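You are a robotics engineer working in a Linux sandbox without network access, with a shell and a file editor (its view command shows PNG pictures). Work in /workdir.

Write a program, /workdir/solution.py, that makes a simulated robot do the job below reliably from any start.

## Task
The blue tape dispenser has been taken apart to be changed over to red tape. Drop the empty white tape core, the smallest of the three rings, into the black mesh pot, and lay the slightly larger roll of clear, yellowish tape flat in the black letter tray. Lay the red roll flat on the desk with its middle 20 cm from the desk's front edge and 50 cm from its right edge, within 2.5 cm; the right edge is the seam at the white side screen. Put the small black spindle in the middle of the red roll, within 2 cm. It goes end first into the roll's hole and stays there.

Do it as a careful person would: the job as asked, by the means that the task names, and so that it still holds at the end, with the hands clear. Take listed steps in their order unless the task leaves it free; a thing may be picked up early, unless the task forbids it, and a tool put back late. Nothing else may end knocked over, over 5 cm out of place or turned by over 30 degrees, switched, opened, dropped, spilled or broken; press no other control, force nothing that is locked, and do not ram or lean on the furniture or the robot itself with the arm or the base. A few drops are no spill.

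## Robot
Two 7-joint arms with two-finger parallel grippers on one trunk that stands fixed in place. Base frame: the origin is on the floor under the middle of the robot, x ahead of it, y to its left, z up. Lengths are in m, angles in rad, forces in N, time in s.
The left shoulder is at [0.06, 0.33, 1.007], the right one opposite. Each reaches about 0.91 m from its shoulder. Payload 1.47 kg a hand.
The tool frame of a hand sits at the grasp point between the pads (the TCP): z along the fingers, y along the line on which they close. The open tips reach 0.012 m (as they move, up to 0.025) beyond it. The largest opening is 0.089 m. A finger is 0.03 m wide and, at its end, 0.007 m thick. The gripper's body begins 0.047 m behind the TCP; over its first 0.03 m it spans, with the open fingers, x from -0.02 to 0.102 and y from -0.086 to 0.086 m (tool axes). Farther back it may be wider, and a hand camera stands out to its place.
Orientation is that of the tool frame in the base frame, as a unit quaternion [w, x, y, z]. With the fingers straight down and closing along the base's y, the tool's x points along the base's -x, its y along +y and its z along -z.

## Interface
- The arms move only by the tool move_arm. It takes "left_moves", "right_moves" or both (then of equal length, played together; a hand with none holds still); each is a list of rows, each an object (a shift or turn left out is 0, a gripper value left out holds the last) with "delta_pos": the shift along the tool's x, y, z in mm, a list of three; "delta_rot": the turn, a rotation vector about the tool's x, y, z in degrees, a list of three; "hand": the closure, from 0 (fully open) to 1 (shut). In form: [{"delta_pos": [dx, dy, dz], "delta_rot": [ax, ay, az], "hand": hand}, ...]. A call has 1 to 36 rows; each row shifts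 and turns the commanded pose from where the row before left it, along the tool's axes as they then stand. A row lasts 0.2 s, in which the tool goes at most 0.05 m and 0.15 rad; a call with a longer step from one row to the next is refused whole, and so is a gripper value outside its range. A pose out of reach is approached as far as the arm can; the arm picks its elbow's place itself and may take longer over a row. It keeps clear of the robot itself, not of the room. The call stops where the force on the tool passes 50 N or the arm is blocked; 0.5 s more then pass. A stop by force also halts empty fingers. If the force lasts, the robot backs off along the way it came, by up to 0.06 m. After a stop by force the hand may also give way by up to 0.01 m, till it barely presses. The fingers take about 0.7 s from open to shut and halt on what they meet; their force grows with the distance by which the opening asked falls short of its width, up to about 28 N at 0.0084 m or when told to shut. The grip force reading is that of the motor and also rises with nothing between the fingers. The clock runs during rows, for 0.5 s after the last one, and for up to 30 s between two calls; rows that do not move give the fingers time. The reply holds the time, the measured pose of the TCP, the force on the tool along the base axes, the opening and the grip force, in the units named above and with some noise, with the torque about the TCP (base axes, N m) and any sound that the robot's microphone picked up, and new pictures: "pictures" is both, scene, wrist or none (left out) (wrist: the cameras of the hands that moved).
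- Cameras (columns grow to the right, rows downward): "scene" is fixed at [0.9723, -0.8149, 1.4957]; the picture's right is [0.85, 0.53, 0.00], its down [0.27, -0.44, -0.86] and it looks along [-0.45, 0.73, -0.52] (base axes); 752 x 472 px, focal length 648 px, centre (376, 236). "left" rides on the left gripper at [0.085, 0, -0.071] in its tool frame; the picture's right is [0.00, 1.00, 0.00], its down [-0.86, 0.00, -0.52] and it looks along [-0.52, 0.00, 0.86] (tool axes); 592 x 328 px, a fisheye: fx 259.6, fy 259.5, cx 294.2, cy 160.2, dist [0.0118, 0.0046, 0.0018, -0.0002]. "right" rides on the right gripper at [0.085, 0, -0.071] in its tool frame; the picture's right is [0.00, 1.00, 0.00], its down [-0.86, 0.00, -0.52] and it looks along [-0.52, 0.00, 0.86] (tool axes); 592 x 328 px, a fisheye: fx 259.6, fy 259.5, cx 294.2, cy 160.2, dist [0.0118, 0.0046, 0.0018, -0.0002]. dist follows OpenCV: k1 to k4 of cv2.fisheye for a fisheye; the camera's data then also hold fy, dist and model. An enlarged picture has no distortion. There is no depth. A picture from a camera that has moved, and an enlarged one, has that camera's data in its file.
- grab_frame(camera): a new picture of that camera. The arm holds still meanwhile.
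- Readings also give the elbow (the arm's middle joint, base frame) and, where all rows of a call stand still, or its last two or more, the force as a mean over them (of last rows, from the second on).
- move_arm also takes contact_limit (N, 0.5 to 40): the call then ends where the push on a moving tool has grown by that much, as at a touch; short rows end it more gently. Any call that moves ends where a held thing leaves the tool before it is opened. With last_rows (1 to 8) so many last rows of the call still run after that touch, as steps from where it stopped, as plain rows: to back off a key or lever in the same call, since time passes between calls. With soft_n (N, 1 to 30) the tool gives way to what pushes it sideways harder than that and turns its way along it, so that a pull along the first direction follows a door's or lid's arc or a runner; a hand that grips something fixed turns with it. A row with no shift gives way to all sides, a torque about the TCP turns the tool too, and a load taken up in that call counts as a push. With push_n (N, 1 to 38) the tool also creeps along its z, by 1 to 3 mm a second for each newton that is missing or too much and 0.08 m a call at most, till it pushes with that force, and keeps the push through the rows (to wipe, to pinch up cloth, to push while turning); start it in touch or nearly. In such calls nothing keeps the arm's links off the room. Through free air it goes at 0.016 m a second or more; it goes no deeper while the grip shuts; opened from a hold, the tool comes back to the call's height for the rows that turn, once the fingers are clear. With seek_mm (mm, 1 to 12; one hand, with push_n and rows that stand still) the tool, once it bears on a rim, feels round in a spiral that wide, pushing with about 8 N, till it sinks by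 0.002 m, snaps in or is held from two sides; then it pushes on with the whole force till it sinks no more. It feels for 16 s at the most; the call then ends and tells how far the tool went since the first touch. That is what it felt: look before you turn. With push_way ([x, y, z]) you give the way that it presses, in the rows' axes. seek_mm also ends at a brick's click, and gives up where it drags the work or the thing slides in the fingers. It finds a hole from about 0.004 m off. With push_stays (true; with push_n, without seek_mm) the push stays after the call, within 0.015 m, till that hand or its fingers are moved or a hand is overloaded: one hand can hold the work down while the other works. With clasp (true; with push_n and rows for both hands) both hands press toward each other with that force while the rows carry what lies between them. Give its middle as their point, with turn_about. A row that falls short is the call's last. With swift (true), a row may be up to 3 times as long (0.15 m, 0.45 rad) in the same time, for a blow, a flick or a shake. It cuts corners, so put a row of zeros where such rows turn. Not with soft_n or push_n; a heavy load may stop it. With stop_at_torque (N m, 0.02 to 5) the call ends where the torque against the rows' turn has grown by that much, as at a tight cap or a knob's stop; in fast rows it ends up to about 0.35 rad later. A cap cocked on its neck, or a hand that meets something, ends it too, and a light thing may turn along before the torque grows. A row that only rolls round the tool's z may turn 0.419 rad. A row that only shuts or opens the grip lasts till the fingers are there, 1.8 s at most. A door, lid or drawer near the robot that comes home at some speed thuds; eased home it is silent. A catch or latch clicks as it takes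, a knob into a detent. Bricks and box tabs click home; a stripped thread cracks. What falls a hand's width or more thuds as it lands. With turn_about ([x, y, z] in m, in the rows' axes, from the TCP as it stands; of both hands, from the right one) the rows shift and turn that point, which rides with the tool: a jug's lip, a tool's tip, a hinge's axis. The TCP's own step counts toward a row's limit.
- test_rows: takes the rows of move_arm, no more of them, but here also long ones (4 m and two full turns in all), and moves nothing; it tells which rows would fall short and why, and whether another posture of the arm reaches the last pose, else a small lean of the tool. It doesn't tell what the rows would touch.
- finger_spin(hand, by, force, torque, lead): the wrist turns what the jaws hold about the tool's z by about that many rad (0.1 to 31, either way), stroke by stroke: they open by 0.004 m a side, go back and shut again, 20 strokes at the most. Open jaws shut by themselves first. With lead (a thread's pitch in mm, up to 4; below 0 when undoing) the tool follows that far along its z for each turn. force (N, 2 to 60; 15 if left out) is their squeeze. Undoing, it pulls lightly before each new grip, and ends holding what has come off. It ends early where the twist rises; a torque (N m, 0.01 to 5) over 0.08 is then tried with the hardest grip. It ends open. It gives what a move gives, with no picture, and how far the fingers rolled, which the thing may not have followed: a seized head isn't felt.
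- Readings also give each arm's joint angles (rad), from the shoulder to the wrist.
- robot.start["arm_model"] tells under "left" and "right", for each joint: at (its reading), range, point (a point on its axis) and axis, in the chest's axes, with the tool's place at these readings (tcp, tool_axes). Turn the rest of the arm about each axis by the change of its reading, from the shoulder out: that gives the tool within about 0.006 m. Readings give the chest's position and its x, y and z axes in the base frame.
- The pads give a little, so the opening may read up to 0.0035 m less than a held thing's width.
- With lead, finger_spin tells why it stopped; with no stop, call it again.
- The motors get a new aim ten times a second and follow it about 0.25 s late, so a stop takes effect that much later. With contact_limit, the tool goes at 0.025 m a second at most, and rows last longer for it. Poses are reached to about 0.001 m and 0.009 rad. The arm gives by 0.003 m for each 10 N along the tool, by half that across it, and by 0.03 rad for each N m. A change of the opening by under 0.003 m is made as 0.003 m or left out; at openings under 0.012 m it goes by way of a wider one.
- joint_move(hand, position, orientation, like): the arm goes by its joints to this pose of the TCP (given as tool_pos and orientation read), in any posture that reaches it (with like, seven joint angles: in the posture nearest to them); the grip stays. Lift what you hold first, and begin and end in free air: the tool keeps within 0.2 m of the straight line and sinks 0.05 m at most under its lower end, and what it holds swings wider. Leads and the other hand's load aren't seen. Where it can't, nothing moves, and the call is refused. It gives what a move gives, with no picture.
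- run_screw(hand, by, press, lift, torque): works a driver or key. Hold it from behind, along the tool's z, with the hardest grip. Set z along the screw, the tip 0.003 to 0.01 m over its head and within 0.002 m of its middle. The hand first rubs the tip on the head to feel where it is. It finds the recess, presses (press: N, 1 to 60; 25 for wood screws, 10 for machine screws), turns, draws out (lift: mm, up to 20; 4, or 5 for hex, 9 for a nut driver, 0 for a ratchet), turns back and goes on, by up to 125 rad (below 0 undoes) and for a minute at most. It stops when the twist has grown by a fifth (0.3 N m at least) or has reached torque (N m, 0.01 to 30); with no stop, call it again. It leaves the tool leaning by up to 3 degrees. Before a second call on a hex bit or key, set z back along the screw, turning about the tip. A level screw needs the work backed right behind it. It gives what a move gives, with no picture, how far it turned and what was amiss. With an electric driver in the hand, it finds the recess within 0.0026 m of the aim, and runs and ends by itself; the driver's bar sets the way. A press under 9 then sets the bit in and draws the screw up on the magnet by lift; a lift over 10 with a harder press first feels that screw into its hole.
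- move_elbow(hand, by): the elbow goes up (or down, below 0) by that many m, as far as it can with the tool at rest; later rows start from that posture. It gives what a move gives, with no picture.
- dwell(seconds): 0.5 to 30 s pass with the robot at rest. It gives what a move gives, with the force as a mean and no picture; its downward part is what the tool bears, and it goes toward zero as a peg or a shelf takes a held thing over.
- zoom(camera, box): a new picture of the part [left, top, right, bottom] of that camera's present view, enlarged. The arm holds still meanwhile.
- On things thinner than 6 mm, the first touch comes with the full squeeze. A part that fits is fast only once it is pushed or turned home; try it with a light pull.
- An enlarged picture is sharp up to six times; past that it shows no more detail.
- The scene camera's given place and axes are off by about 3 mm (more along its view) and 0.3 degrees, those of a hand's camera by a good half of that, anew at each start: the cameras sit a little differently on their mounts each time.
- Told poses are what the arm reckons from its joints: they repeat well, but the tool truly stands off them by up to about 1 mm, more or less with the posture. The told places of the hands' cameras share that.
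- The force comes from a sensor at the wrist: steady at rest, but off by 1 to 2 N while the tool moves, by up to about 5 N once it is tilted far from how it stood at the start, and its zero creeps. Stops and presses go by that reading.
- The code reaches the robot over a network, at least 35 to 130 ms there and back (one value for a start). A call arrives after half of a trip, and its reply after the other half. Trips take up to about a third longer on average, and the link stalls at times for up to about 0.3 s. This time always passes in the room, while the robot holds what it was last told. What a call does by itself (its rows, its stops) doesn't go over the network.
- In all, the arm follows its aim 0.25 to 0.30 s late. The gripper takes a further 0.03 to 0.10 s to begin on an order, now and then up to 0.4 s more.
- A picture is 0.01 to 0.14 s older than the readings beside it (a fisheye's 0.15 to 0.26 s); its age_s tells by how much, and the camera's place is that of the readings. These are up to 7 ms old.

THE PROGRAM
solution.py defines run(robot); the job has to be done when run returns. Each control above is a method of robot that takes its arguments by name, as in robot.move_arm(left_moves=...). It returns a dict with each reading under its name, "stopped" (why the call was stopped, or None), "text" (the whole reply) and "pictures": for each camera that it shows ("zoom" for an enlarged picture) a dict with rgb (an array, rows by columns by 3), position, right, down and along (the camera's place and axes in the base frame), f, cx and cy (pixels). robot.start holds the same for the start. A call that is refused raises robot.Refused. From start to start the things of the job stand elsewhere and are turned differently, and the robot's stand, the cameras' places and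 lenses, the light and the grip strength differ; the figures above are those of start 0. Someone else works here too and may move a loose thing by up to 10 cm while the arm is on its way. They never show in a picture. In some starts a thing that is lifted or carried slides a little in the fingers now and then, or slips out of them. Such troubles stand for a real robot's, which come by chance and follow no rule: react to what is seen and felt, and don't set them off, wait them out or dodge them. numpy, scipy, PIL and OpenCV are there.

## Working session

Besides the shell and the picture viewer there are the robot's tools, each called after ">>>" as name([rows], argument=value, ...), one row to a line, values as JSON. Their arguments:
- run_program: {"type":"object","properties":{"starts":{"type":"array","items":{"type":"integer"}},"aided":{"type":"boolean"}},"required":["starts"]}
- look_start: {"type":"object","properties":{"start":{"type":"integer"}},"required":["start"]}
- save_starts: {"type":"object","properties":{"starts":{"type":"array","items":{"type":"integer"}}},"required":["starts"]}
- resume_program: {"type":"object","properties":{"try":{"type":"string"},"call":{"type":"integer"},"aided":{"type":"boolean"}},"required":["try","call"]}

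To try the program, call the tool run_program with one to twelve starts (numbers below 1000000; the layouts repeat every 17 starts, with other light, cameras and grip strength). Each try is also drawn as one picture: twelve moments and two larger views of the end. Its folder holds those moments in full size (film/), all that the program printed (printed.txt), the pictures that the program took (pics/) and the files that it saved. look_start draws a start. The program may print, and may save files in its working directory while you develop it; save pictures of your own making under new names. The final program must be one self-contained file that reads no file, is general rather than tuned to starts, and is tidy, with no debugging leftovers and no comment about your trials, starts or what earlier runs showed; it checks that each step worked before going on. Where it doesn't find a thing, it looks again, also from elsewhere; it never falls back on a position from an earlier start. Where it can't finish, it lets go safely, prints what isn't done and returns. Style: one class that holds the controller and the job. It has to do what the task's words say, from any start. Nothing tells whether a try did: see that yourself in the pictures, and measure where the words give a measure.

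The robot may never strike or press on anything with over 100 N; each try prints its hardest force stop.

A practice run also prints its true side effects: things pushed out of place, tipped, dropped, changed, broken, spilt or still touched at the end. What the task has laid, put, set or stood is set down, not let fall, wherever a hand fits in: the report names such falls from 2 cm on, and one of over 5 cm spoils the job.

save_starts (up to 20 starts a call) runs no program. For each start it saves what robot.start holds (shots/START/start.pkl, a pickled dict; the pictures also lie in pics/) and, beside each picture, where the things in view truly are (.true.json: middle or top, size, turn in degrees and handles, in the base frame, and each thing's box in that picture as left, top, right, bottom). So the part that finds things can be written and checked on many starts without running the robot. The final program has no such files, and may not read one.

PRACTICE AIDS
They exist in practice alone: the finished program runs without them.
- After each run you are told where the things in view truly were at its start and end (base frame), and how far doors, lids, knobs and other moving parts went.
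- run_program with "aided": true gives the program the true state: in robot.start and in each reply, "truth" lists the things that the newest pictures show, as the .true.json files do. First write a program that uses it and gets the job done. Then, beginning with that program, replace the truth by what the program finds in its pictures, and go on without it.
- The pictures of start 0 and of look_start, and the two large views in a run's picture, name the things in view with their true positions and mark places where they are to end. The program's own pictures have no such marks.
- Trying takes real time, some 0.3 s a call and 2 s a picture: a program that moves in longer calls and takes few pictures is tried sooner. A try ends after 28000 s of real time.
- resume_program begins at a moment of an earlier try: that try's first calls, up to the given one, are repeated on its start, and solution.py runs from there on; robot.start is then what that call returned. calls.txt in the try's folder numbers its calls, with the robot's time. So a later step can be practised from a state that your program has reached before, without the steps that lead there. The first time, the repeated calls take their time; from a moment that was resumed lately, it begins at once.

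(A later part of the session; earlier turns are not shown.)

View /tmp/sc0.png

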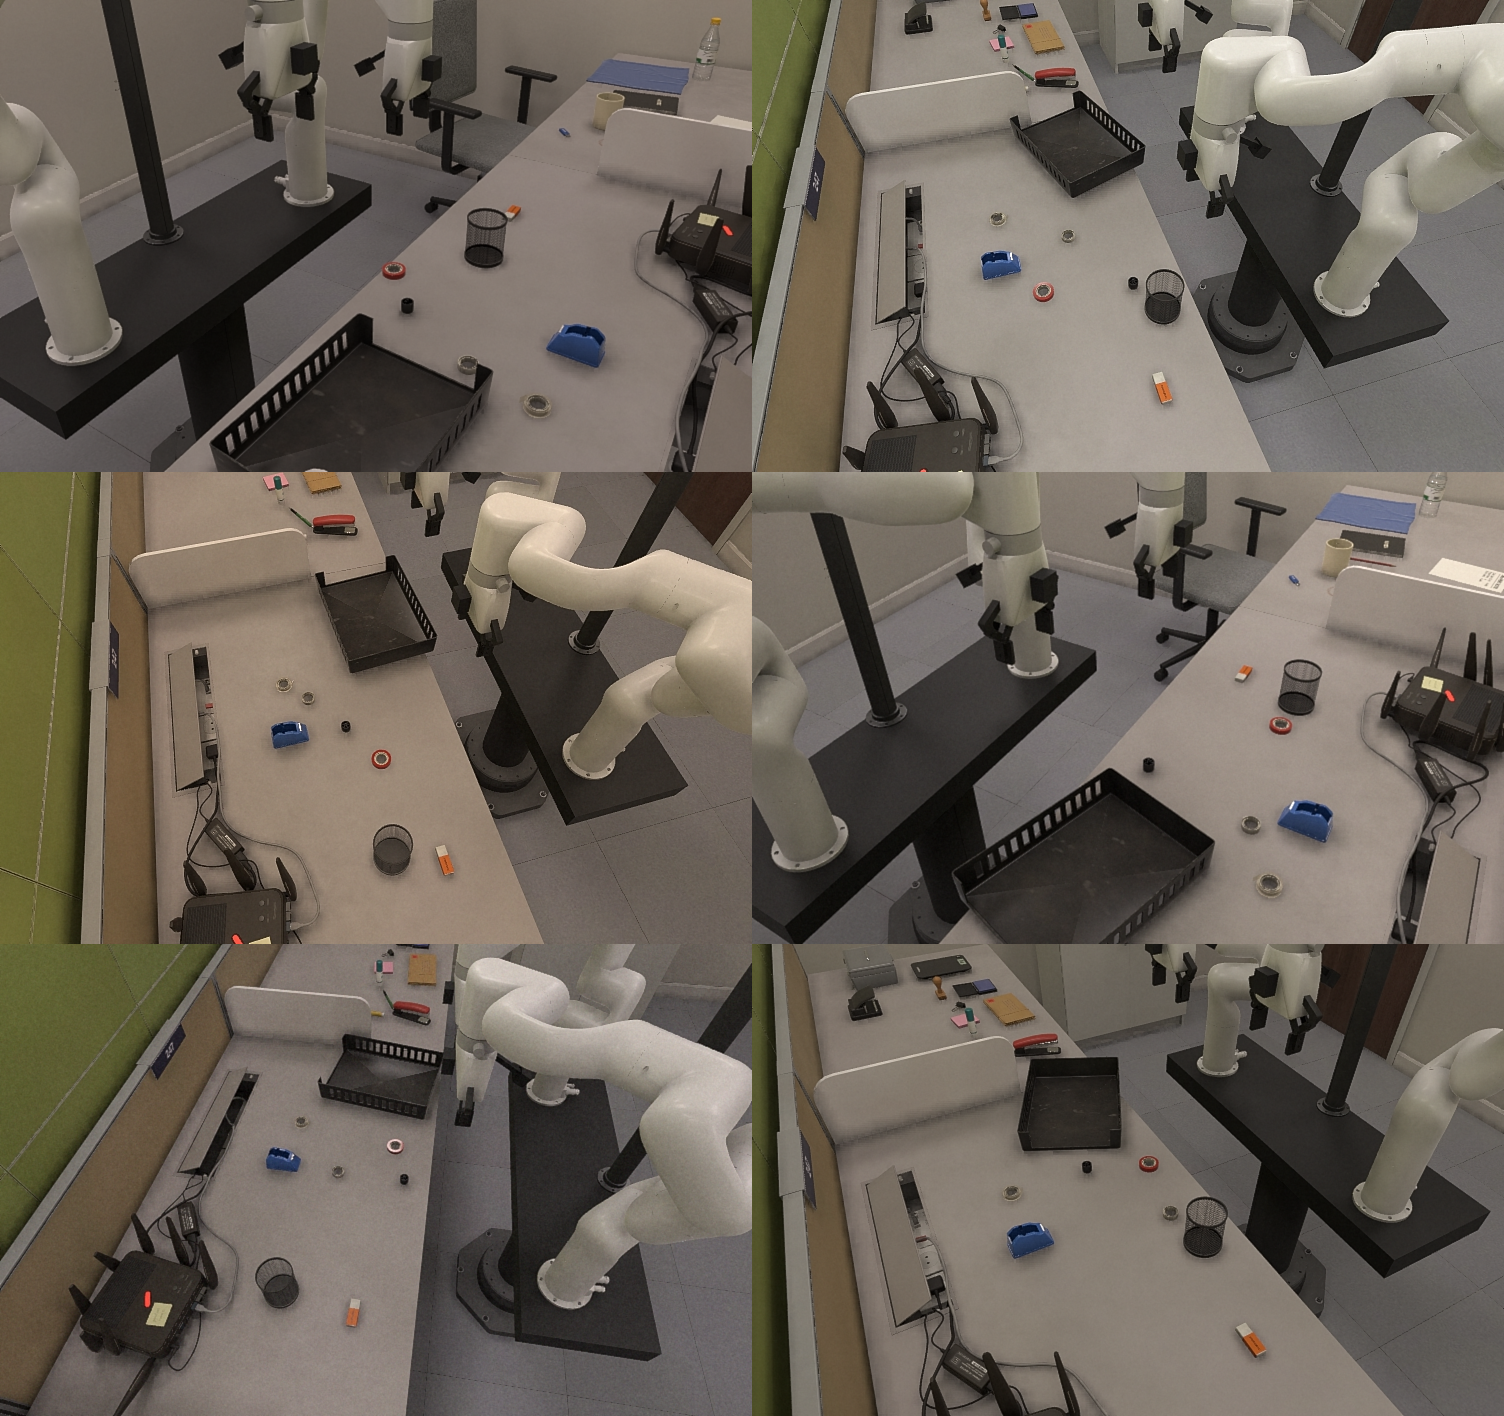

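View /tmp/sc1.png

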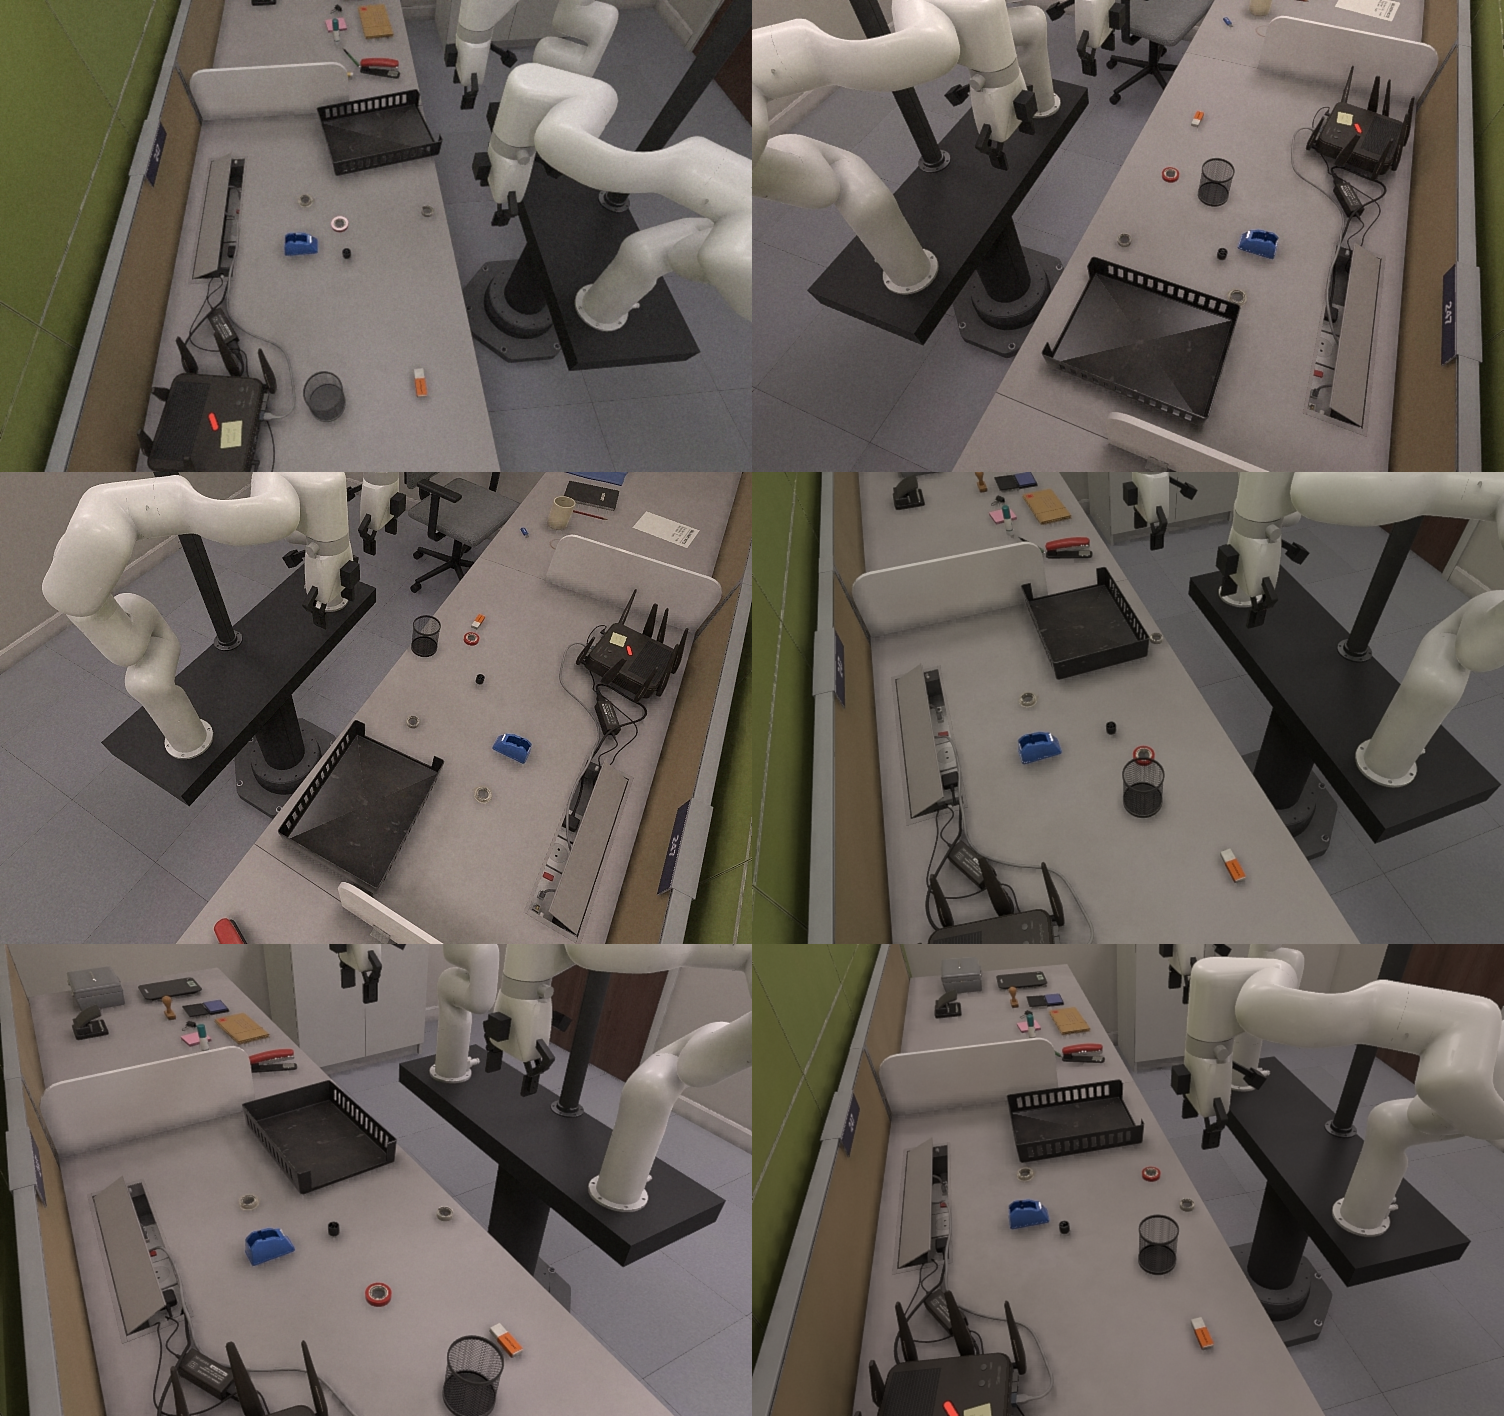

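View /tmp/sc2.png

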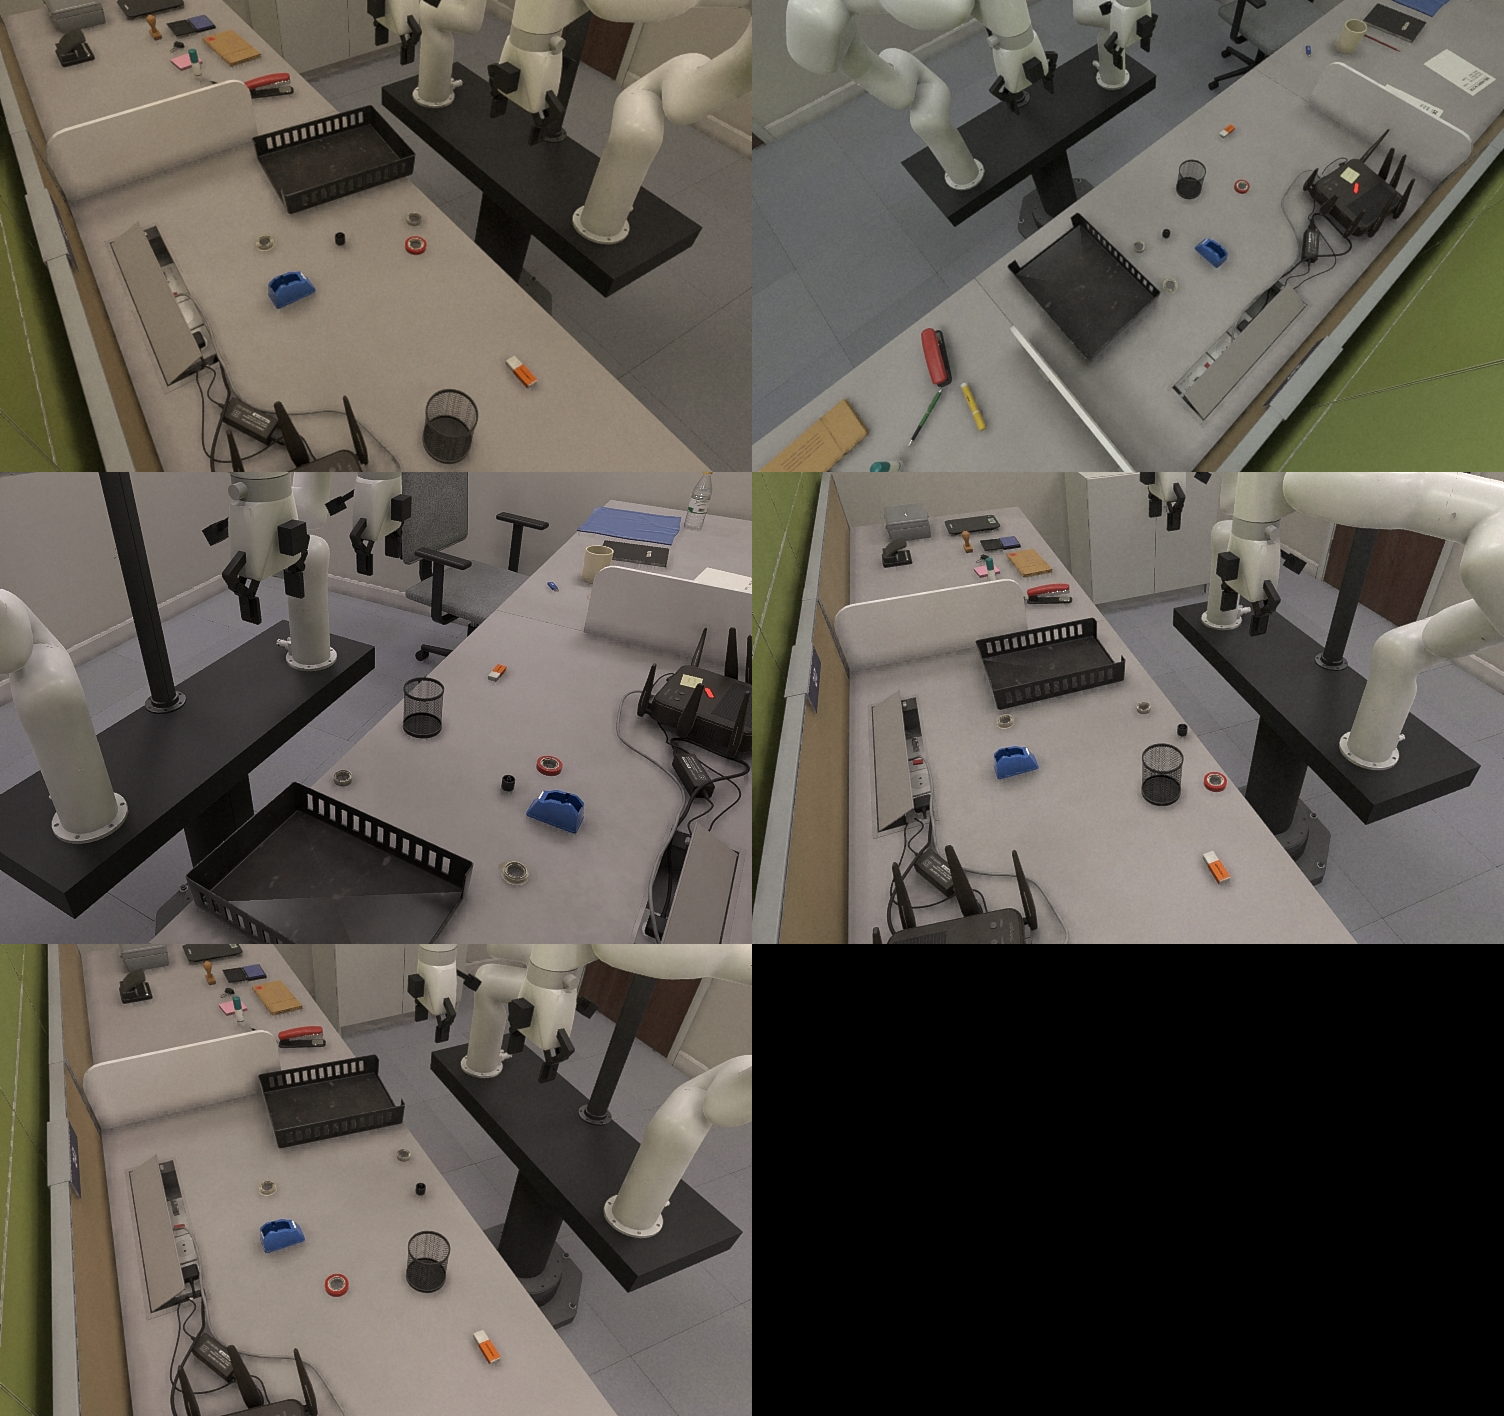

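>>> look_start(start=9)

```text
t: 0.0
left_tool_pos: [0.3694, 0.13, 1.1142]
left_orientation: [0.001, 0.0, 1.0, -0.001]
left_contact_force: [0.0, 0.0, 0.0]
left_wrist_torque: [0.0, 0.0, 0.0]
left_finger_gap: 0.0889
left_grip_force: 0.0
left_joint angles: [0.935, -0.379, -0.283, 1.977, -0.103, 1.527, -2.464]
left_elbow: [0.035, 0.388, 1.298]
right_tool_pos: [0.4027, -0.2279, 1.0665]
right_orientation: [0.001, 0.0, 1.0, 0.0]
right_contact_force: [0.0, 0.0, 0.0]
right_wrist_torque: [0.0, 0.0, 0.0]
right_finger_gap: 0.0889
right_grip_force: 0.1
right_joint angles: [1.342, -0.644, -0.766, 2.135, -0.431, 1.508, -2.426]
right_elbow: [0.0621, -0.4801, 1.2641]
chest position: [0.0001, -0.0001, 1.0069]
chest axes: [[1.0, -0.0002, 0.0], [0.0002, 1.0, 0.0], [0.0, 0.0, 1.0]]
pictures: runs/002_start9/pics/000_scene.png, runs/002_start9/pics/000_right.png, runs/002_start9/pics/000_left.png
```

View /workdir/runs/002_start9/pics/000_scene.png

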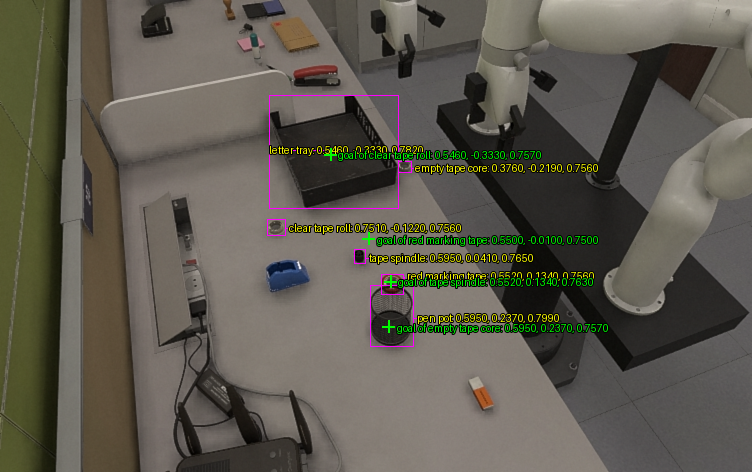

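View /workdir/runs/002_start9/pics/000_right.png

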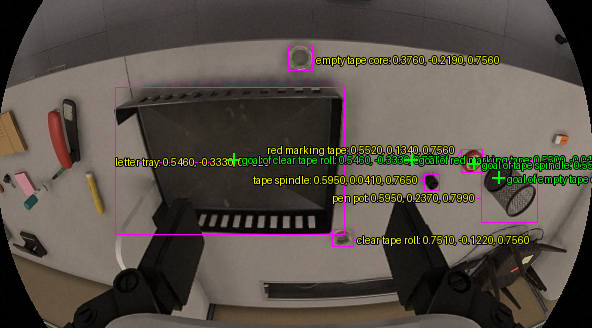

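```bash
mkdir -p /workdir/dev && cd /workdir && cat > dev/base.py <<'E'
import numpy as np
from scipy.spatial.transform import Rotation as Rot
def qR(q): return Rot.from_quat([q[1],q[2],q[3],q[0]]).as_matrix()
DOWN=np.diag([-1.,1,-1])
def ori(yaw,tilt=0,az=0):
    ax=np.array([np.sin(az),-np.cos(az),0])
    return Rot.from_rotvec(ax*tilt).as_matrix()@Rot.from_rotvec([0,0,yaw]).as_matrix()@DOWN
class B:
    def __init__(s,robot):
        s.r=robot; s.st=robot.start; s.truth={}
        s.up(robot.start)
    def up(s,r):
        s.st=r
        for t in (r.get('truth') or []):
            if isinstance(t,dict): s.truth[t['name']]=t
        return r
    def pose(s,h): return np.array(s.st[h+'_tool_pos']),qR(s.st[h+'_orientation'])
    def rows(s,p0,R0,p1,R1,step=0.04,rstep=0.13):
        rv=Rot.from_matrix(R0.T@R1).as_rotvec()
        n=max(1,int(np.ceil(max(np.linalg.norm(p1-p0)/step,np.linalg.norm(rv)/rstep))))
        rows=[];R=R0
        for i in range(n):
            rows.append(dict(delta_pos=[float(v) for v in R.T@(p1-p0)/n*1000],delta_rot=[float(v) for v in np.degrees(rv/n)]))
            R=R@Rot.from_rotvec(rv/n).as_matrix()
        return rows
    def go(s,h,p=None,R=None,hand=None,step=0.04,**kw):
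        p0,R0=s.pose(h)
        p=p0 if p is None else np.array(p,float); R=R0 if R is None else R
        rows=s.rows(p0,R0,p,R,step)
        if hand is not None: rows[0]['hand']=hand
        r=s.up(s.r.move_arm(**{h+'_moves':rows},**kw))
        p1,R1=s.pose(h)
        print('go',h,np.round(p,4),'err',np.round((p1-p)*1000,1),'rot',round(np.degrees(Rot.from_matrix(R.T@R1).magnitude()),2),'stop',r['stopped'],'F',r[h+'_contact_force'],'gap',r[h+'_finger_gap'],r[h+'_grip_force'],'q',r[h+'_joint angles'],'t',r['t'])
        return r
    def grip(s,h,v):
        r=s.up(s.r.move_arm(**{h+'_moves':[dict(hand=v)]}))
        print('grip',h,v,r[h+'_finger_gap'],r[h+'_grip_force'],r[h+'_contact_force'],r['stopped'],r['t'])
        return r
def proj(c,P):
    d=np.asarray(P,float)-c['position']
    x,y,z=d@c['right'],d@c['down'],d@c['along']
    if c.get('model')=='fisheye':
        r=np.hypot(x,y); th=np.arctan2(r,z); k=c['dist']
        td=th*(1+k[0]*th**2+k[1]*th**4+k[2]*th**6+k[3]*th**8)/np.maximum(r,1e-9)
        return np.stack([c['cx']+c['f']*x*td,c['cy']+c['fy']*y*td],-1)
    return np.stack([c['cx']+c['f']*x/z,c['cy']+c.get('fy',c['f'])*y/z],-1)
E
cat dev/base.py > solution.py; cat >> solution.py <<'E'
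def run(robot):
    b=B(robot)
    print(robot.start.get('truth'))
    sc=robot.start['pictures']['scene']
    def zoomat(cam,c,P,w,h):
        u,v=proj(c,P)
        r=robot.zoom(camera=cam,box=[int(u-w/2),int(v-h/2),int(u+w/2),int(v+h/2)])
        z=r['pictures']['zoom']
        print('zoom',cam,[int(u-w/2),int(v-h/2),int(u+w/2),int(v+h/2)],z['rgb'].shape,{k:v for k,v in z.items() if k!='rgb'},list(r.keys()))
        return r
    T=b.truth
    for n in ['empty tape core','clear tape roll','red marking tape','tape spindle']:
        zoomat('scene',sc,T[n]['centre'],90,60)
    b.go('left',[0.35,0.4,1.1])
    for n in ['red marking tape','tape spindle','empty tape core']:
        P=np.array(T[n]['centre'])
        r=b.go('right',P+[-0.02,0,0.10],ori(-0.0),pictures='wrist')
        zoomat('right',r['pictures']['right'],P,130,100)
    b.go('right',[0.6,-0.05,1.0],ori(-np.pi/2))
    b.go('right',[0.6,-0.05,1.0],ori(-np.pi))
    P=np.array(T['clear tape roll']['centre'])
    az=np.arctan2(P[1]+0.33,P[0]-0.06)
    R=ori(az-np.pi,np.radians(30),az)
    r=b.go('right',P+[-0.03,0,0.10],R,pictures='both')
    zoomat('right',r['pictures']['right'],P,130,100)
    print(r['text'])
    t=robot.test_rows(right_moves=[dict(delta_pos=[0,0,100])])
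    print(t)
    t=robot.test_rows(right_moves=[dict(delta_pos=[100,0,0])])
    print(t)
    b.go('right',[0.6,-0.05,1.0],ori(-np.pi))
    r=robot.grab_frame(camera='right'); print(r.keys(), r['text'])
    for box in [[0,0,592,328],[148,82,444,246],[0,0,200,328],[200,100,300,200]]:
        z=robot.zoom(camera='right',box=box)['pictures']['zoom']
        print(box,z['rgb'].shape,{k:v for k,v in z.items() if k!='rgb'})
E
```

```text
(no output)
```

>>> run_program(starts=[0], aided=true)

```text
start 0: the program ran to its end; ended at 23 s after 23 calls; force stops 0; side effects: none; picture: runs/003_start0/film.png
truly, at the start (base frame, m): empty tape core middle [0.672, -0.045, 0.756], turned -118.0 degrees; pen pot middle [0.558, 0.278, 0.799], turned -166.0 degrees; clear tape roll middle [0.801, -0.072, 0.756], turned -90.0 degrees; letter tray middle [0.6, -0.261, 0.782], turned 177.0 degrees; red marking tape middle [0.426, 0.13, 0.756], turned 118.0 degrees; middle desk top [0.69, 0.08, 0.75], turned -90.0 degrees; tape spindle middle [0.512, 0.033, 0.765], turned 94.0 degrees
truly, at the end (base frame, m): empty tape core middle [0.672, -0.045, 0.756], turned -118.0 degrees; pen pot middle [0.558, 0.278, 0.799], turned -166.0 degrees; clear tape roll middle [0.801, -0.072, 0.756], turned -90.0 degrees; letter tray middle [0.6, -0.261, 0.782], turned 177.0 degrees; red marking tape middle [0.426, 0.13, 0.756], turned 118.0 degrees; middle desk top [0.69, 0.08, 0.75], turned -90.0 degrees; tape spindle middle [0.512, 0.033, 0.765], turned 94.0 degrees; tape end middle [0.777, -0.071, 0.756], slid to 0.0 (shut 0.0, open 0.09); tape dispenser middle [0.812, 0.087, 0.776], turned -90.0 degrees; eraser middle [0.54, 0.48, 0.756], turned -90.0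 degrees
truly, parts that move: tape end slides from 0 (shut) to 90 (open) mm: 0 at the start, 0 to 0 on the way, 0 at the end; cable flap turns from 0 (shut) to 100 (open) degrees: 27 at the start, 27 to 27 on the way, 27 at the end
me': 'tape end', 'centre': [0.777, -0.071, 0.756], 'handles': [[0.776, -0.072, 0.756]], 'moves': 'slides', 'axis': [-0.53, -0.85, 0.0], 'now': 0.0, 'shut_open': [0.0, 0.09]}, {'name': 'tape dispenser', 'centre': [0.812, 0.087, 0.776], 'size': [0.049, 0.09, 0.052], 'yaw': -90.0, 'tilt': 0, 'foot_top_z': [0.75, 0.801]}, {'name': 'cable flap', 'centre': [1.06, -0.05, 0.767], 'handles': [[1.025, -0.05, 0.785]], 'moves': 'turns', 'axis': [0.0, 1.0, 0.0], 'pivot': [1.093, -0.05, 0.748], 'now': 27.0, 'shut_open': [0.0, 100.0]}, {'name': 'network cable', 'centre': [0.961, 0.165, 0.745], 'corners': [[1.069, -0.158, 0.722], [0.86, 0.532, 0.779], [0.826, 0.516, 0.771], [1.022, -0.184, 0.686]], 'top_z': 0.779}, {'name': 'mains plug', 'centre': [1.022, 0.025, 0.65], 'size': [0.036, 0.04, 0.041], 'yaw': -90.0, 'tilt': 0, 'foot_top_z': [0.629, 0.67]}, {'name': 'eraser', 'centre': [0.54, 0.48, 0.756], 'size': [0.062, 0.022, 0.012], 'yaw': -90.0, 'tilt': 0, 'foot_top_z': [0.75, 0.762]}, {'name': 'mains cord', 'centre': [1.019, 0.276, 0.746], 'corners': [[1.022, 0.056, 0.66], [1.067, 0.412, 0.757], [0.948, 0.425, 0.755], [1.022, 0.056, 0.66]], 'top_z': 0.785}], 'pictures': {}}
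go right [ 0.6  -0.05  1.  ] err [-0.7 -0.4  0.1] rot 0.56 stop None F [-0.1, 0.0, 0.1] gap 0.0889 0.1 q [1.002, 0.574, -0.763, 1.312, 0.393, 1.396, 0.255] t 22.1
dict_keys(['stopped', 'text', 'taken', 'truth', 'pictures']) taken
[0, 0, 592, 328] (592, 592, 3) {'position': array([ 0.6831, -0.0508,  1.0718]), 'right': array([ 4.6e-03, -1.0e+00, -8.0e-04]), 'down': array([-0.8568, -0.0044,  0.5156]), 'along': array([-0.5155, -0.0017, -0.8568]), 'f': 138.0, 'cx': 295.8, 'cy': 295.8, 'age_s': 0.182}
[148, 82, 444, 246] (592, 592, 3) {'position': array([ 0.683 , -0.0508,  1.0716]), 'right': array([ 4.7e-03, -1.0e+00, -5.0e-04]), 'down': array([-0.8564, -0.0042,  0.5162]), 'along': array([-0.5162, -0.0019, -0.8564]), 'f': 445.3, 'cx': 291.3, 'cy': 287.7, 'age_s': 0.189}
[0, 0, 200, 328] (592, 592, 3) {'position': array([ 0.6831, -0.0509,  1.0714]), 'right': array([ 4.6e-03, -1.0e+00, -2.0e-04]), 'down': array([-0.8562, -0.004 ,  0.5166]), 'along': array([-0.5166, -0.0022, -0.8562]), 'f': 138.0, 'cx': 295.8, 'cy': 295.8, 'age_s': 0.197}
[200, 100, 300, 200] (592, 592, 3) {'position': array([ 0.6831, -0.0509,  1.0713]), 'right': array([ 4.6e-03, -1.0e+00, -1.0e-04]), 'down': array([-0.8561, -0.004 ,  0.5168]), 'along': array([-0.5168, -0.0023, -0.8561]), 'f': 1447.7, 'cx': 558.7, 'cy': 357.6, 'age_s': 0.194}
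```

```bash
cd /workdir && ls runs/003_start0 runs/003_start0/pics && cat runs/003_start0/calls.txt | cut -c1-150 | head -30; tail -n +2 runs/003_start0/printed.txt | cut -c1-700; python3 -c "
from PIL import Image
import glob
fs=sorted(glob.glob('runs/003_start0/pics/*zoom*.png'))
print(fs)
im=Image.new('RGB',(500*4,500*2))
for i,f in enumerate(fs[:8]):
    a=Image.open(f); print(a.size); a.thumbnail((500,500)); im.paste(a,((i%4)*500,(i//4)*500))
im.save('/tmp/a.png')
"
```

```text
runs/003_start0:
calls.txt
film
film.png
pics
printed.txt
solution.py

runs/003_start0/pics:
000_left.json
000_left.png
000_right.json
000_right.png
000_scene.json
000_scene.png
001_zoom.json
001_zoom.png
002_zoom.json
002_zoom.png
003_zoom.json
003_zoom.png
004_zoom.json
004_zoom.png
006_right.json
006_right.png
008_zoom.json
008_zoom.png
009_right.json
009_right.png
010_zoom.json
010_zoom.png
011_right.json
011_right.png
012_zoom.json
012_zoom.png
016_right.json
016_right.png
016_scene.json
016_scene.png
017_zoom.json
017_zoom.png
021_right.json
021_right.png
022_zoom.json
022_zoom.png
023_zoom.json
023_zoom.png
024_zoom.json
024_zoom.png
025_zoom.json
025_zoom.png
1 0.1 s zoom
2 0.2 s zoom
3 0.4 s zoom
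4 0.5 s zoom
5 2.8 s move_arm
6 6.2 s move_arm
7 6.4 s zoom
8 8.7 s move_arm
9 8.8 s zoom
10 10.6 s move_arm
11 10.8 s zoom
12 14.2 s move_arm
13 17.6 s move_arm
14 19.6 s move_arm
15 19.8 s zoom
16 19.9 s test_rows
17 20.0 s test_rows
18 22.1 s move_arm
19 22.2 s grab_frame
20 22.3 s zoom
21 22.4 s zoom
22 22.6 s zoom
23 22.7 s zoom
zoom scene [421, 335, 511, 395] (472, 752, 3) {'position': array([ 0.9723, -0.8149,  1.4957]), 'right': array([0.8497, 0.5273, 0.    ]), 'down': array([ 0.2719, -0.4382, -0.8567]), 'along': array([-0.4517,  0.728 , -0.5157]), 'f': 5100.8, 'cx': -332.0, 'cy': -778.8, 'age_s': 0.083} ['stopped', 'text', '7.87 times; it has an f, cx and cy of its own', 'truth', 'pictures']
zoom scene [490, 375, 580, 435] (472, 752, 3) {'position': array([ 0.9723, -0.8149,  1.4957]), 'right': array([0.8497, 0.5273, 0.    ]), 'down': array([ 0.2719, -0.4382, -0.8567]), 'along': array([-0.4517,  0.728 , -0.5157]), 'f': 5100.8, 'cx': -874.8, 'cy': -1093.5, 'age_s': 0.091} ['stopped', 'text', '7.87 times; it has an f, cx and cy of its own', 'truth', 'pictures']
zoom scene [347, 241, 437, 301] (472, 752, 3) {'position': array([ 0.9723, -0.8149,  1.4957]), 'right': array([0.8497, 0.5273, 0.    ]), 'down': array([ 0.2719, -0.4382, -0.8567]), 'along': array([-0.4517,  0.728 , -0.5157]), 'f': 5100.8, 'cx': 250.1, 'cy': -39.3, 'age_s': 0.098} ['stopped', 'text', '7.87 times; it has an f, cx and cy of its own', 'truth', 'pictures']
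zoom scene [361, 275, 451, 335] (472, 752, 3) {'position': array([ 0.9723, -0.8149,  1.4957]), 'right': array([0.8497, 0.5273, 0.    ]), 'down': array([ 0.2719, -0.4382, -0.8567]), 'along': array([-0.4517,  0.728 , -0.5157]), 'f': 5100.8, 'cx': 140.0, 'cy': -306.8, 'age_s': 0.105} ['stopped', 'text', '7.87 times; it has an f, cx and cy of its own', 'truth', 'pictures']
go left [0.35 0.4  1.1 ] err [-0.9 -0.1 -0.1] rot 0.11 stop None F [-0.2, -0.2, -0.1] gap 0.0889 0.1 q [0.983, -0.941, -0.677, 2.154, -0.543, 1.773, -2.723] t 2.8
go right [0.406 0.13  0.856] err [ 1.1 -0.1  0.7] rot 0.0 stop None F [0.0, -0.2, 0.0] gap 0.0889 0.0 q [1.021, 0.469, -0.112, 1.742, 0.063, 0.934, -2.257] t 6.2
zoom right [230, 111, 360, 211] (592, 592, 3) {'position': array([0.3209, 0.1291, 0.9281]), 'right': array([-1.0e-04,  1.0e+00,  1.3e-03]), 'down': array([ 8.556e-01, -7.000e-04,  5.176e-01]), 'along': array([ 0.5176,  0.0011, -0.8556]), 'f': 1143.7, 'cx': 291.9, 'cy': 292.2, 'age_s': 0.196} ['stopped', 'text', '4.41 times; it has an f, cx and cy of its own', 'truth', 'pictures']
go right [0.492 0.033 0.865] err [-2.2  0.8 -1. ] rot 0.0 stop None F [0.2, -0.1, -0.1] gap 0.0889 0.0 q [0.827, 0.421, -0.141, 1.796, 0.072, 0.93, -2.485] t 8.7
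zoom right [228, 116, 358, 216] (592, 592, 3) {'position': array([0.4036, 0.0329, 0.9356]), 'right': array([-6.e-04,  1.e+00,  7.e-04]), 'down': array([8.557e-01, 1.000e-04, 5.174e-01]), 'along': array([ 0.5174,  0.001 , -0.8557]), 'f': 1140.5, 'cx': 301.7, 'cy': 268.6, 'age_s': 0.193} ['stopped', 'text', '4.39 times; it has an f, cx and cy of its own', 'truth', 'pictures']
go right [ 0.652 -0.045  0.856] err [ 0.  -1.5 -0.8] rot 0.16 stop None F [0.1, -0.2, -0.3] gap 0.0889 0.0 q [0.56, 0.764, -0.171, 1.271, 0.131, 1.121, -2.763] t 10.6
zoom right [231, 113, 361, 213] (592, 592, 3) {'position': array([ 0.5661, -0.0467,  0.9275]), 'right': array([0.e+00, 1.e+00, 6.e-04]), 'down': array([ 8.560e-01, -4.000e-04,  5.169e-01]), 'along': array([ 5.169e-01,  6.000e-04, -8.560e-01]), 'f': 1142.6, 'cx': 287.2, 'cy': 282.7, 'age_s': 0.205} ['stopped', 'text', '4.40 times; it has an f, cx and cy of its own', 'truth', 'pictures']
go right [ 0.6  -0.05  1.  ] err [-0.3  0.5  0.1] rot 0.44 stop None F [0.1, -0.2, 0.0] gap 0.0889 0.1 q [0.838, 0.515, -0.504, 1.312, 0.246, 1.368, -1.234] t 14.2
go right [ 0.6  -0.05  1.  ] err [-0.1  0.4 -0.3] rot 0.43 stop None F [-0.1, -0.1, -0.2] gap 0.0889 0.0 q [0.984, 0.59, -0.75, 1.283, 0.394, 1.422, 0.264] t 17.6
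go right [ 0.771 -0.072  0.856] err [0.7 0.5 0.6] rot 0.17 stop None F [0.8, -0.2, -0.9] gap 0.0889 0.0 q [0.716, 0.876, -0.497, 1.372, 0.665, 0.501, -0.368] t 19.6
zoom right [241, 116, 371, 216] (592, 592, 3) {'position': array([ 0.8066, -0.0599,  0.9612]), 'right': array([ 0.3289, -0.9443, -0.003 ]), 'down': array([-0.9442, -0.3289,  0.0185]), 'along': array([-0.0185, -0.0032, -0.9998]), 'f': 1137.3, 'cx': 239.9, 'cy': 268.7, 'age_s': 0.174} ['stopped', 'text', '4.38 times; it has an f, cx and cy of its own', 'truth', 'pictures']
t: 19.6
left_tool_pos: [0.3491, 0.3998, 1.0998]
left_orientation: [0.0, 0.0, 1.0, 0.0]
left_contact_force: [-0.2, -0.3, -0.3]
left_wrist_torque: [0.03, -0.03, -0.01]
left_finger_gap: 0.0889
left_grip_force: 0.1
left_joint angles: [0.981, -0.941, -0.675, 2.154, -0.543, 1.773, -2.723]
left_elbow: [-0.031, 0.525, 1.2131]
right_tool_pos: [0.7717, -0.0715, 0.8566]
right_orientation: [-0.044, 0.953, 0.16, 0.255]
right_contact_force: [0.8, -0.2, -0.9]
right_wrist_torque: [0.06, 0.08, 0.06]
right_finger_gap: 0.0889
right_grip_force: 0.0
right_joint angles: [0.716, 0.876, -0.497, 1.372, 0.665, 0.501, -0.368]
right_elbow: [0.2681, -0.182, 1.159]
right joints allow a turn about the tool's z of: [3.665, -3.491]
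chest position: [0.0001, 0.0001, 1.0071]
chest axes: [[1.0, 0.0, -0.0001], [0.0, 1.0, 0.0], [0.0001, 0.0, 1.0]]
{'stopped': None, 'text': 'every row is in reach', 'every row is in reach': '', 'truth': [{'name': 'empty tape core', 'centre': [0.672, -0.045, 0.756], 'size': [0.035, 0.035, 0.012], 'yaw': -118.0, 'tilt': 0, 'foot_top_z': [0.75, 0.762]}, {'name': 'pen pot', 'centre': [0.558, 0.278, 0.799], 'size': [0.08, 0.08, 0.098], 'yaw': -166.0, 'tilt': 0, 'foot_top_z': [0.75, 0.848]}, {'name': 'clear tape roll', 'centre': [0.801, -0.072, 0.756], 'size': [0.042, 0.042, 0.012], 'yaw': -90.0, 'tilt': 0, 'foot_top_z': [0.75, 0.762]}, {'name': 'letter tray', 'centre': [0.6, -0.261, 0.782], 'size': [0.255, 0.345, 0.065], 'yaw': 177.0, 'tilt': 0, 'foot_top_z': [0.75, 0.815]}, {'name': 'red marking tape', 'cen
{'stopped': None, 'text': 'right hand would fall short: row 1 (row 1: the arm is stretched; short by 0.011 m and 0.0 rad; no clear posture reaches the last pose from here; it does with the tool turned by [0.175, -0.489, 0.0] rad about the base axes)', 'right hand would fall short': 'row 1 (row 1: the arm is stretched; short by 0.011 m and 0.0 rad; no clear posture reaches the last pose from here; it does with the tool turned by [0.175, -0.489, 0.0] rad about the base axes)', 'truth': [{'name': 'empty tape core', 'centre': [0.672, -0.045, 0.756], 'size': [0.035, 0.035, 0.012], 'yaw': -118.0, 'tilt': 0, 'foot_top_z': [0.75, 0.762]}, {'name': 'pen pot', 'centre': [0.558, 0.278, 0.799], 'size': 
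go right [ 0.6  -0.05  1.  ] err [-0.7 -0.4  0.1] rot 0.56 stop None F [-0.1, 0.0, 0.1] gap 0.0889 0.1 q [1.002, 0.574, -0.763, 1.312, 0.393, 1.396, 0.255] t 22.1
dict_keys(['stopped', 'text', 'taken', 'truth', 'pictures']) taken
[0, 0, 592, 328] (592, 592, 3) {'position': array([ 0.6831, -0.0508,  1.0718]), 'right': array([ 4.6e-03, -1.0e+00, -8.0e-04]), 'down': array([-0.8568, -0.0044,  0.5156]), 'along': array([-0.5155, -0.0017, -0.8568]), 'f': 138.0, 'cx': 295.8, 'cy': 295.8, 'age_s': 0.182}
[148, 82, 444, 246] (592, 592, 3) {'position': array([ 0.683 , -0.0508,  1.0716]), 'right': array([ 4.7e-03, -1.0e+00, -5.0e-04]), 'down': array([-0.8564, -0.0042,  0.5162]), 'along': array([-0.5162, -0.0019, -0.8564]), 'f': 445.3, 'cx': 291.3, 'cy': 287.7, 'age_s': 0.189}
[0, 0, 200, 328] (592, 592, 3) {'position': array([ 0.6831, -0.0509,  1.0714]), 'right': array([ 4.6e-03, -1.0e+00, -2.0e-04]), 'down': array([-0.8562, -0.004 ,  0.5166]), 'along': array([-0.5166, -0.0022, -0.8562]), 'f': 138.0, 'cx': 295.8, 'cy': 295.8, 'age_s': 0.197}
[200, 100, 300, 200] (592, 592, 3) {'position': array([ 0.6831, -0.0509,  1.0713]), 'right': array([ 4.6e-03, -1.0e+00, -1.0e-04]), 'down': array([-0.8561, -0.004 ,  0.5168]), 'along': array([-0.5168, -0.0023, -0.8561]), 'f': 1447.7, 'cx': 558.7, 'cy': 357.6, 'age_s': 0.194}
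['runs/003_start0/pics/001_zoom.png', 'runs/003_start0/pics/002_zoom.png', 'runs/003_start0/pics/003_zoom.png', 'runs/003_start0/pics/004_zoom.png', 'runs/003_start0/pics/008_zoom.png', 'runs/003_start0/pics/010_zoom.png', 'runs/003_start0/pics/012_zoom.png', 'runs/003_start0/pics/017_zoom.png', 'runs/003_start0/pics/022_zoom.png', 'runs/003_start0/pics/023_zoom.png', 'runs/003_start0/pics/024_zoom.png', 'runs/003_start0/pics/025_zoom.png']
(752, 472)
(752, 472)
(752, 472)
(752, 472)
(592, 592)
(592, 592)
(592, 592)
(592, 592)
```

View /tmp/a.png

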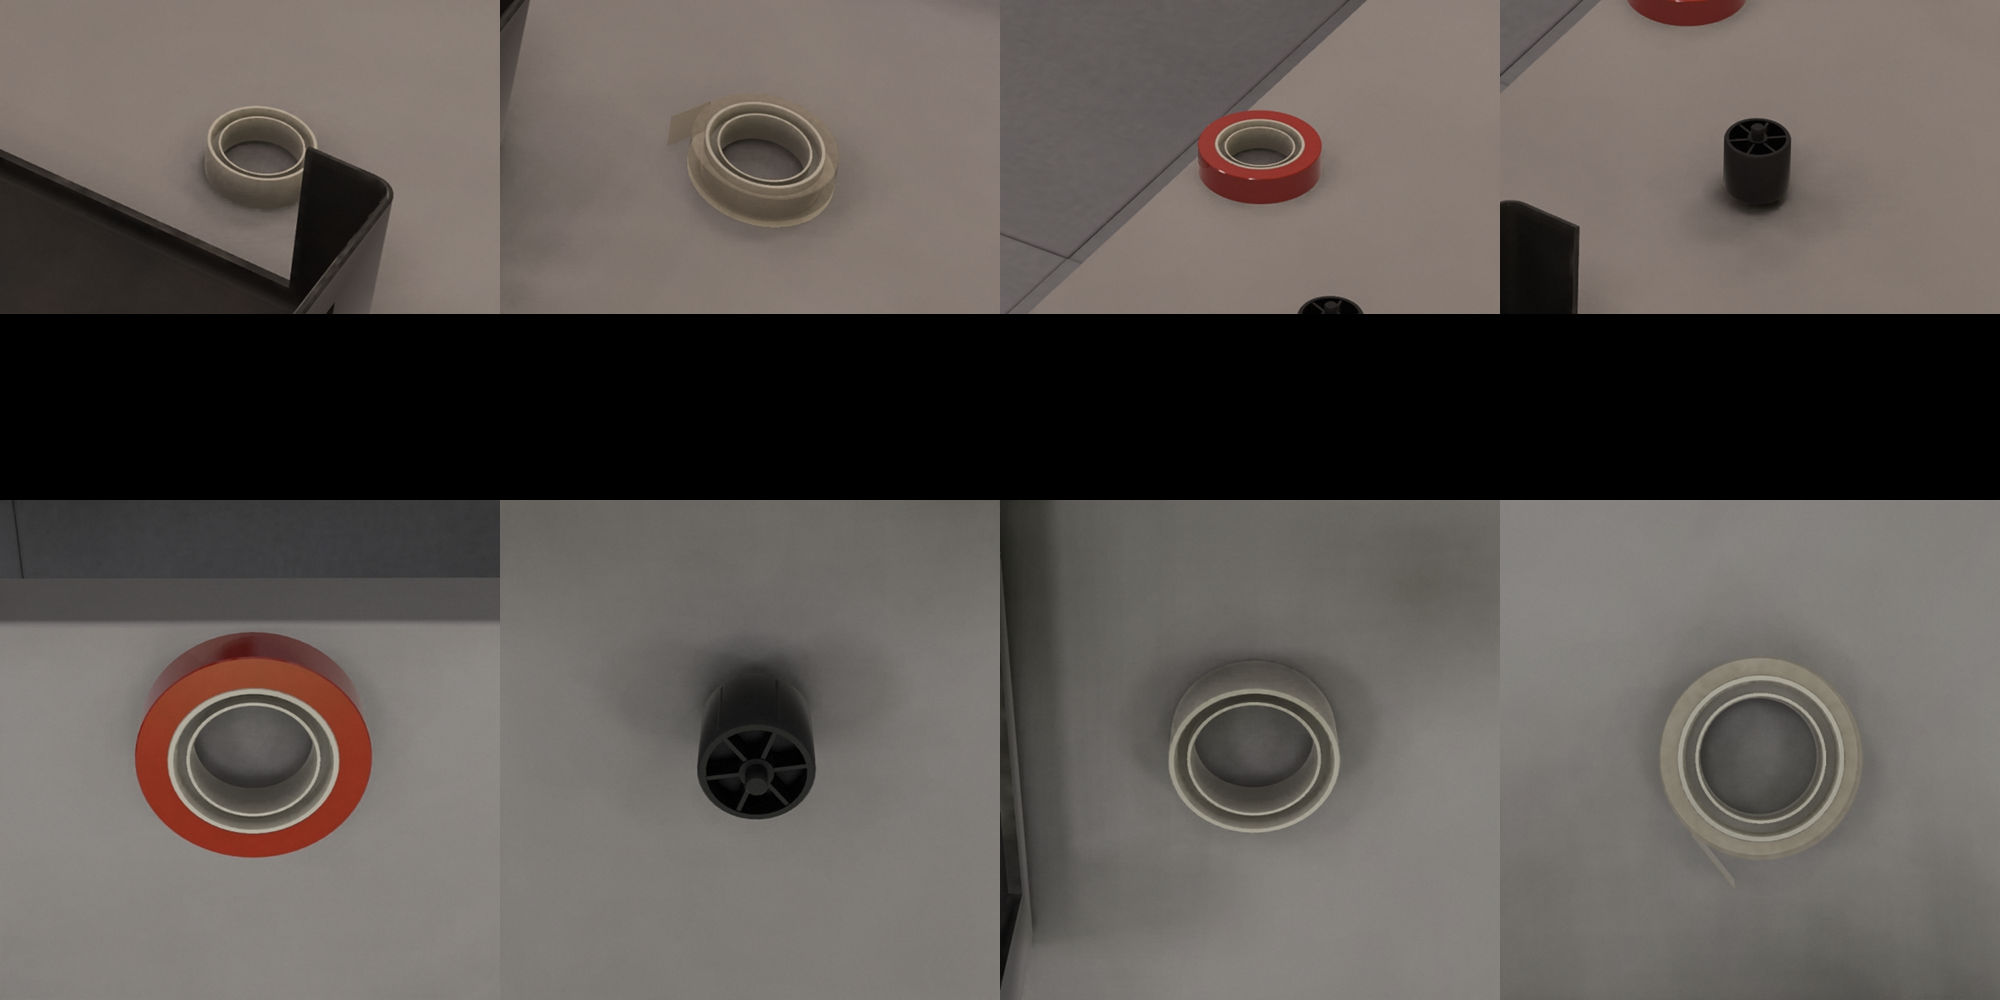

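```bash
cd /workdir && cat dev/base.py > solution.py; cat >> solution.py <<'E'
def run(robot):
    b=B(robot)
    sc=robot.start['pictures']['scene']
    def zoomat(cam,c,P,w,h):
        u,v=proj(c,P)
        r=robot.zoom(camera=cam,box=[int(u-w/2),int(v-h/2),int(u+w/2),int(v+h/2)])
        return r
    b.go('left',[0.30,0.5,1.1])
    P=np.array([0.62,-0.12,0.95])
    d=P+[0,0,0.06]-sc['position']; d/=np.linalg.norm(d)
    az=np.arctan2(d[1],d[0]); el=np.arcsin(-d[2])
    print(az,el)
    import pickle
    out=[]
    def shot(tag):
        p,R=b.pose('right')
        z=zoomat('scene',sc,p-0.09*R[:,2],400,260)['pictures']['zoom']
        out.append((tag,p,R,b.st['right_finger_gap'],z))
    # tool z perpendicular to the view
    T=Rot.from_rotvec(np.array([np.sin(az),-np.cos(az),0])*(-el)).as_matrix()
    yaw=az-np.pi
    b.go('right',P,T@ori(yaw))
    for v in [0,0.25,0.45,0.6,0.72,1.0]:
        b.grip('right',v); shot('front%.2f'%v)
        z=robot.zoom(camera='right',box=[150,110,440,328])['pictures']['zoom']
        out.append(('wrist%.2f'%v,*b.pose('right'),b.st['right_finger_gap'],z))
    b.grip('right',0.45)
    b.go('right',P,T@ori(yaw-np.pi/2)); shot('side')
    b.go('right',P,T@ori(yaw-np.pi)); shot('back')
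    pickle.dump(out,open('grip.pkl','wb'))
E
```

```text
(no output)
```

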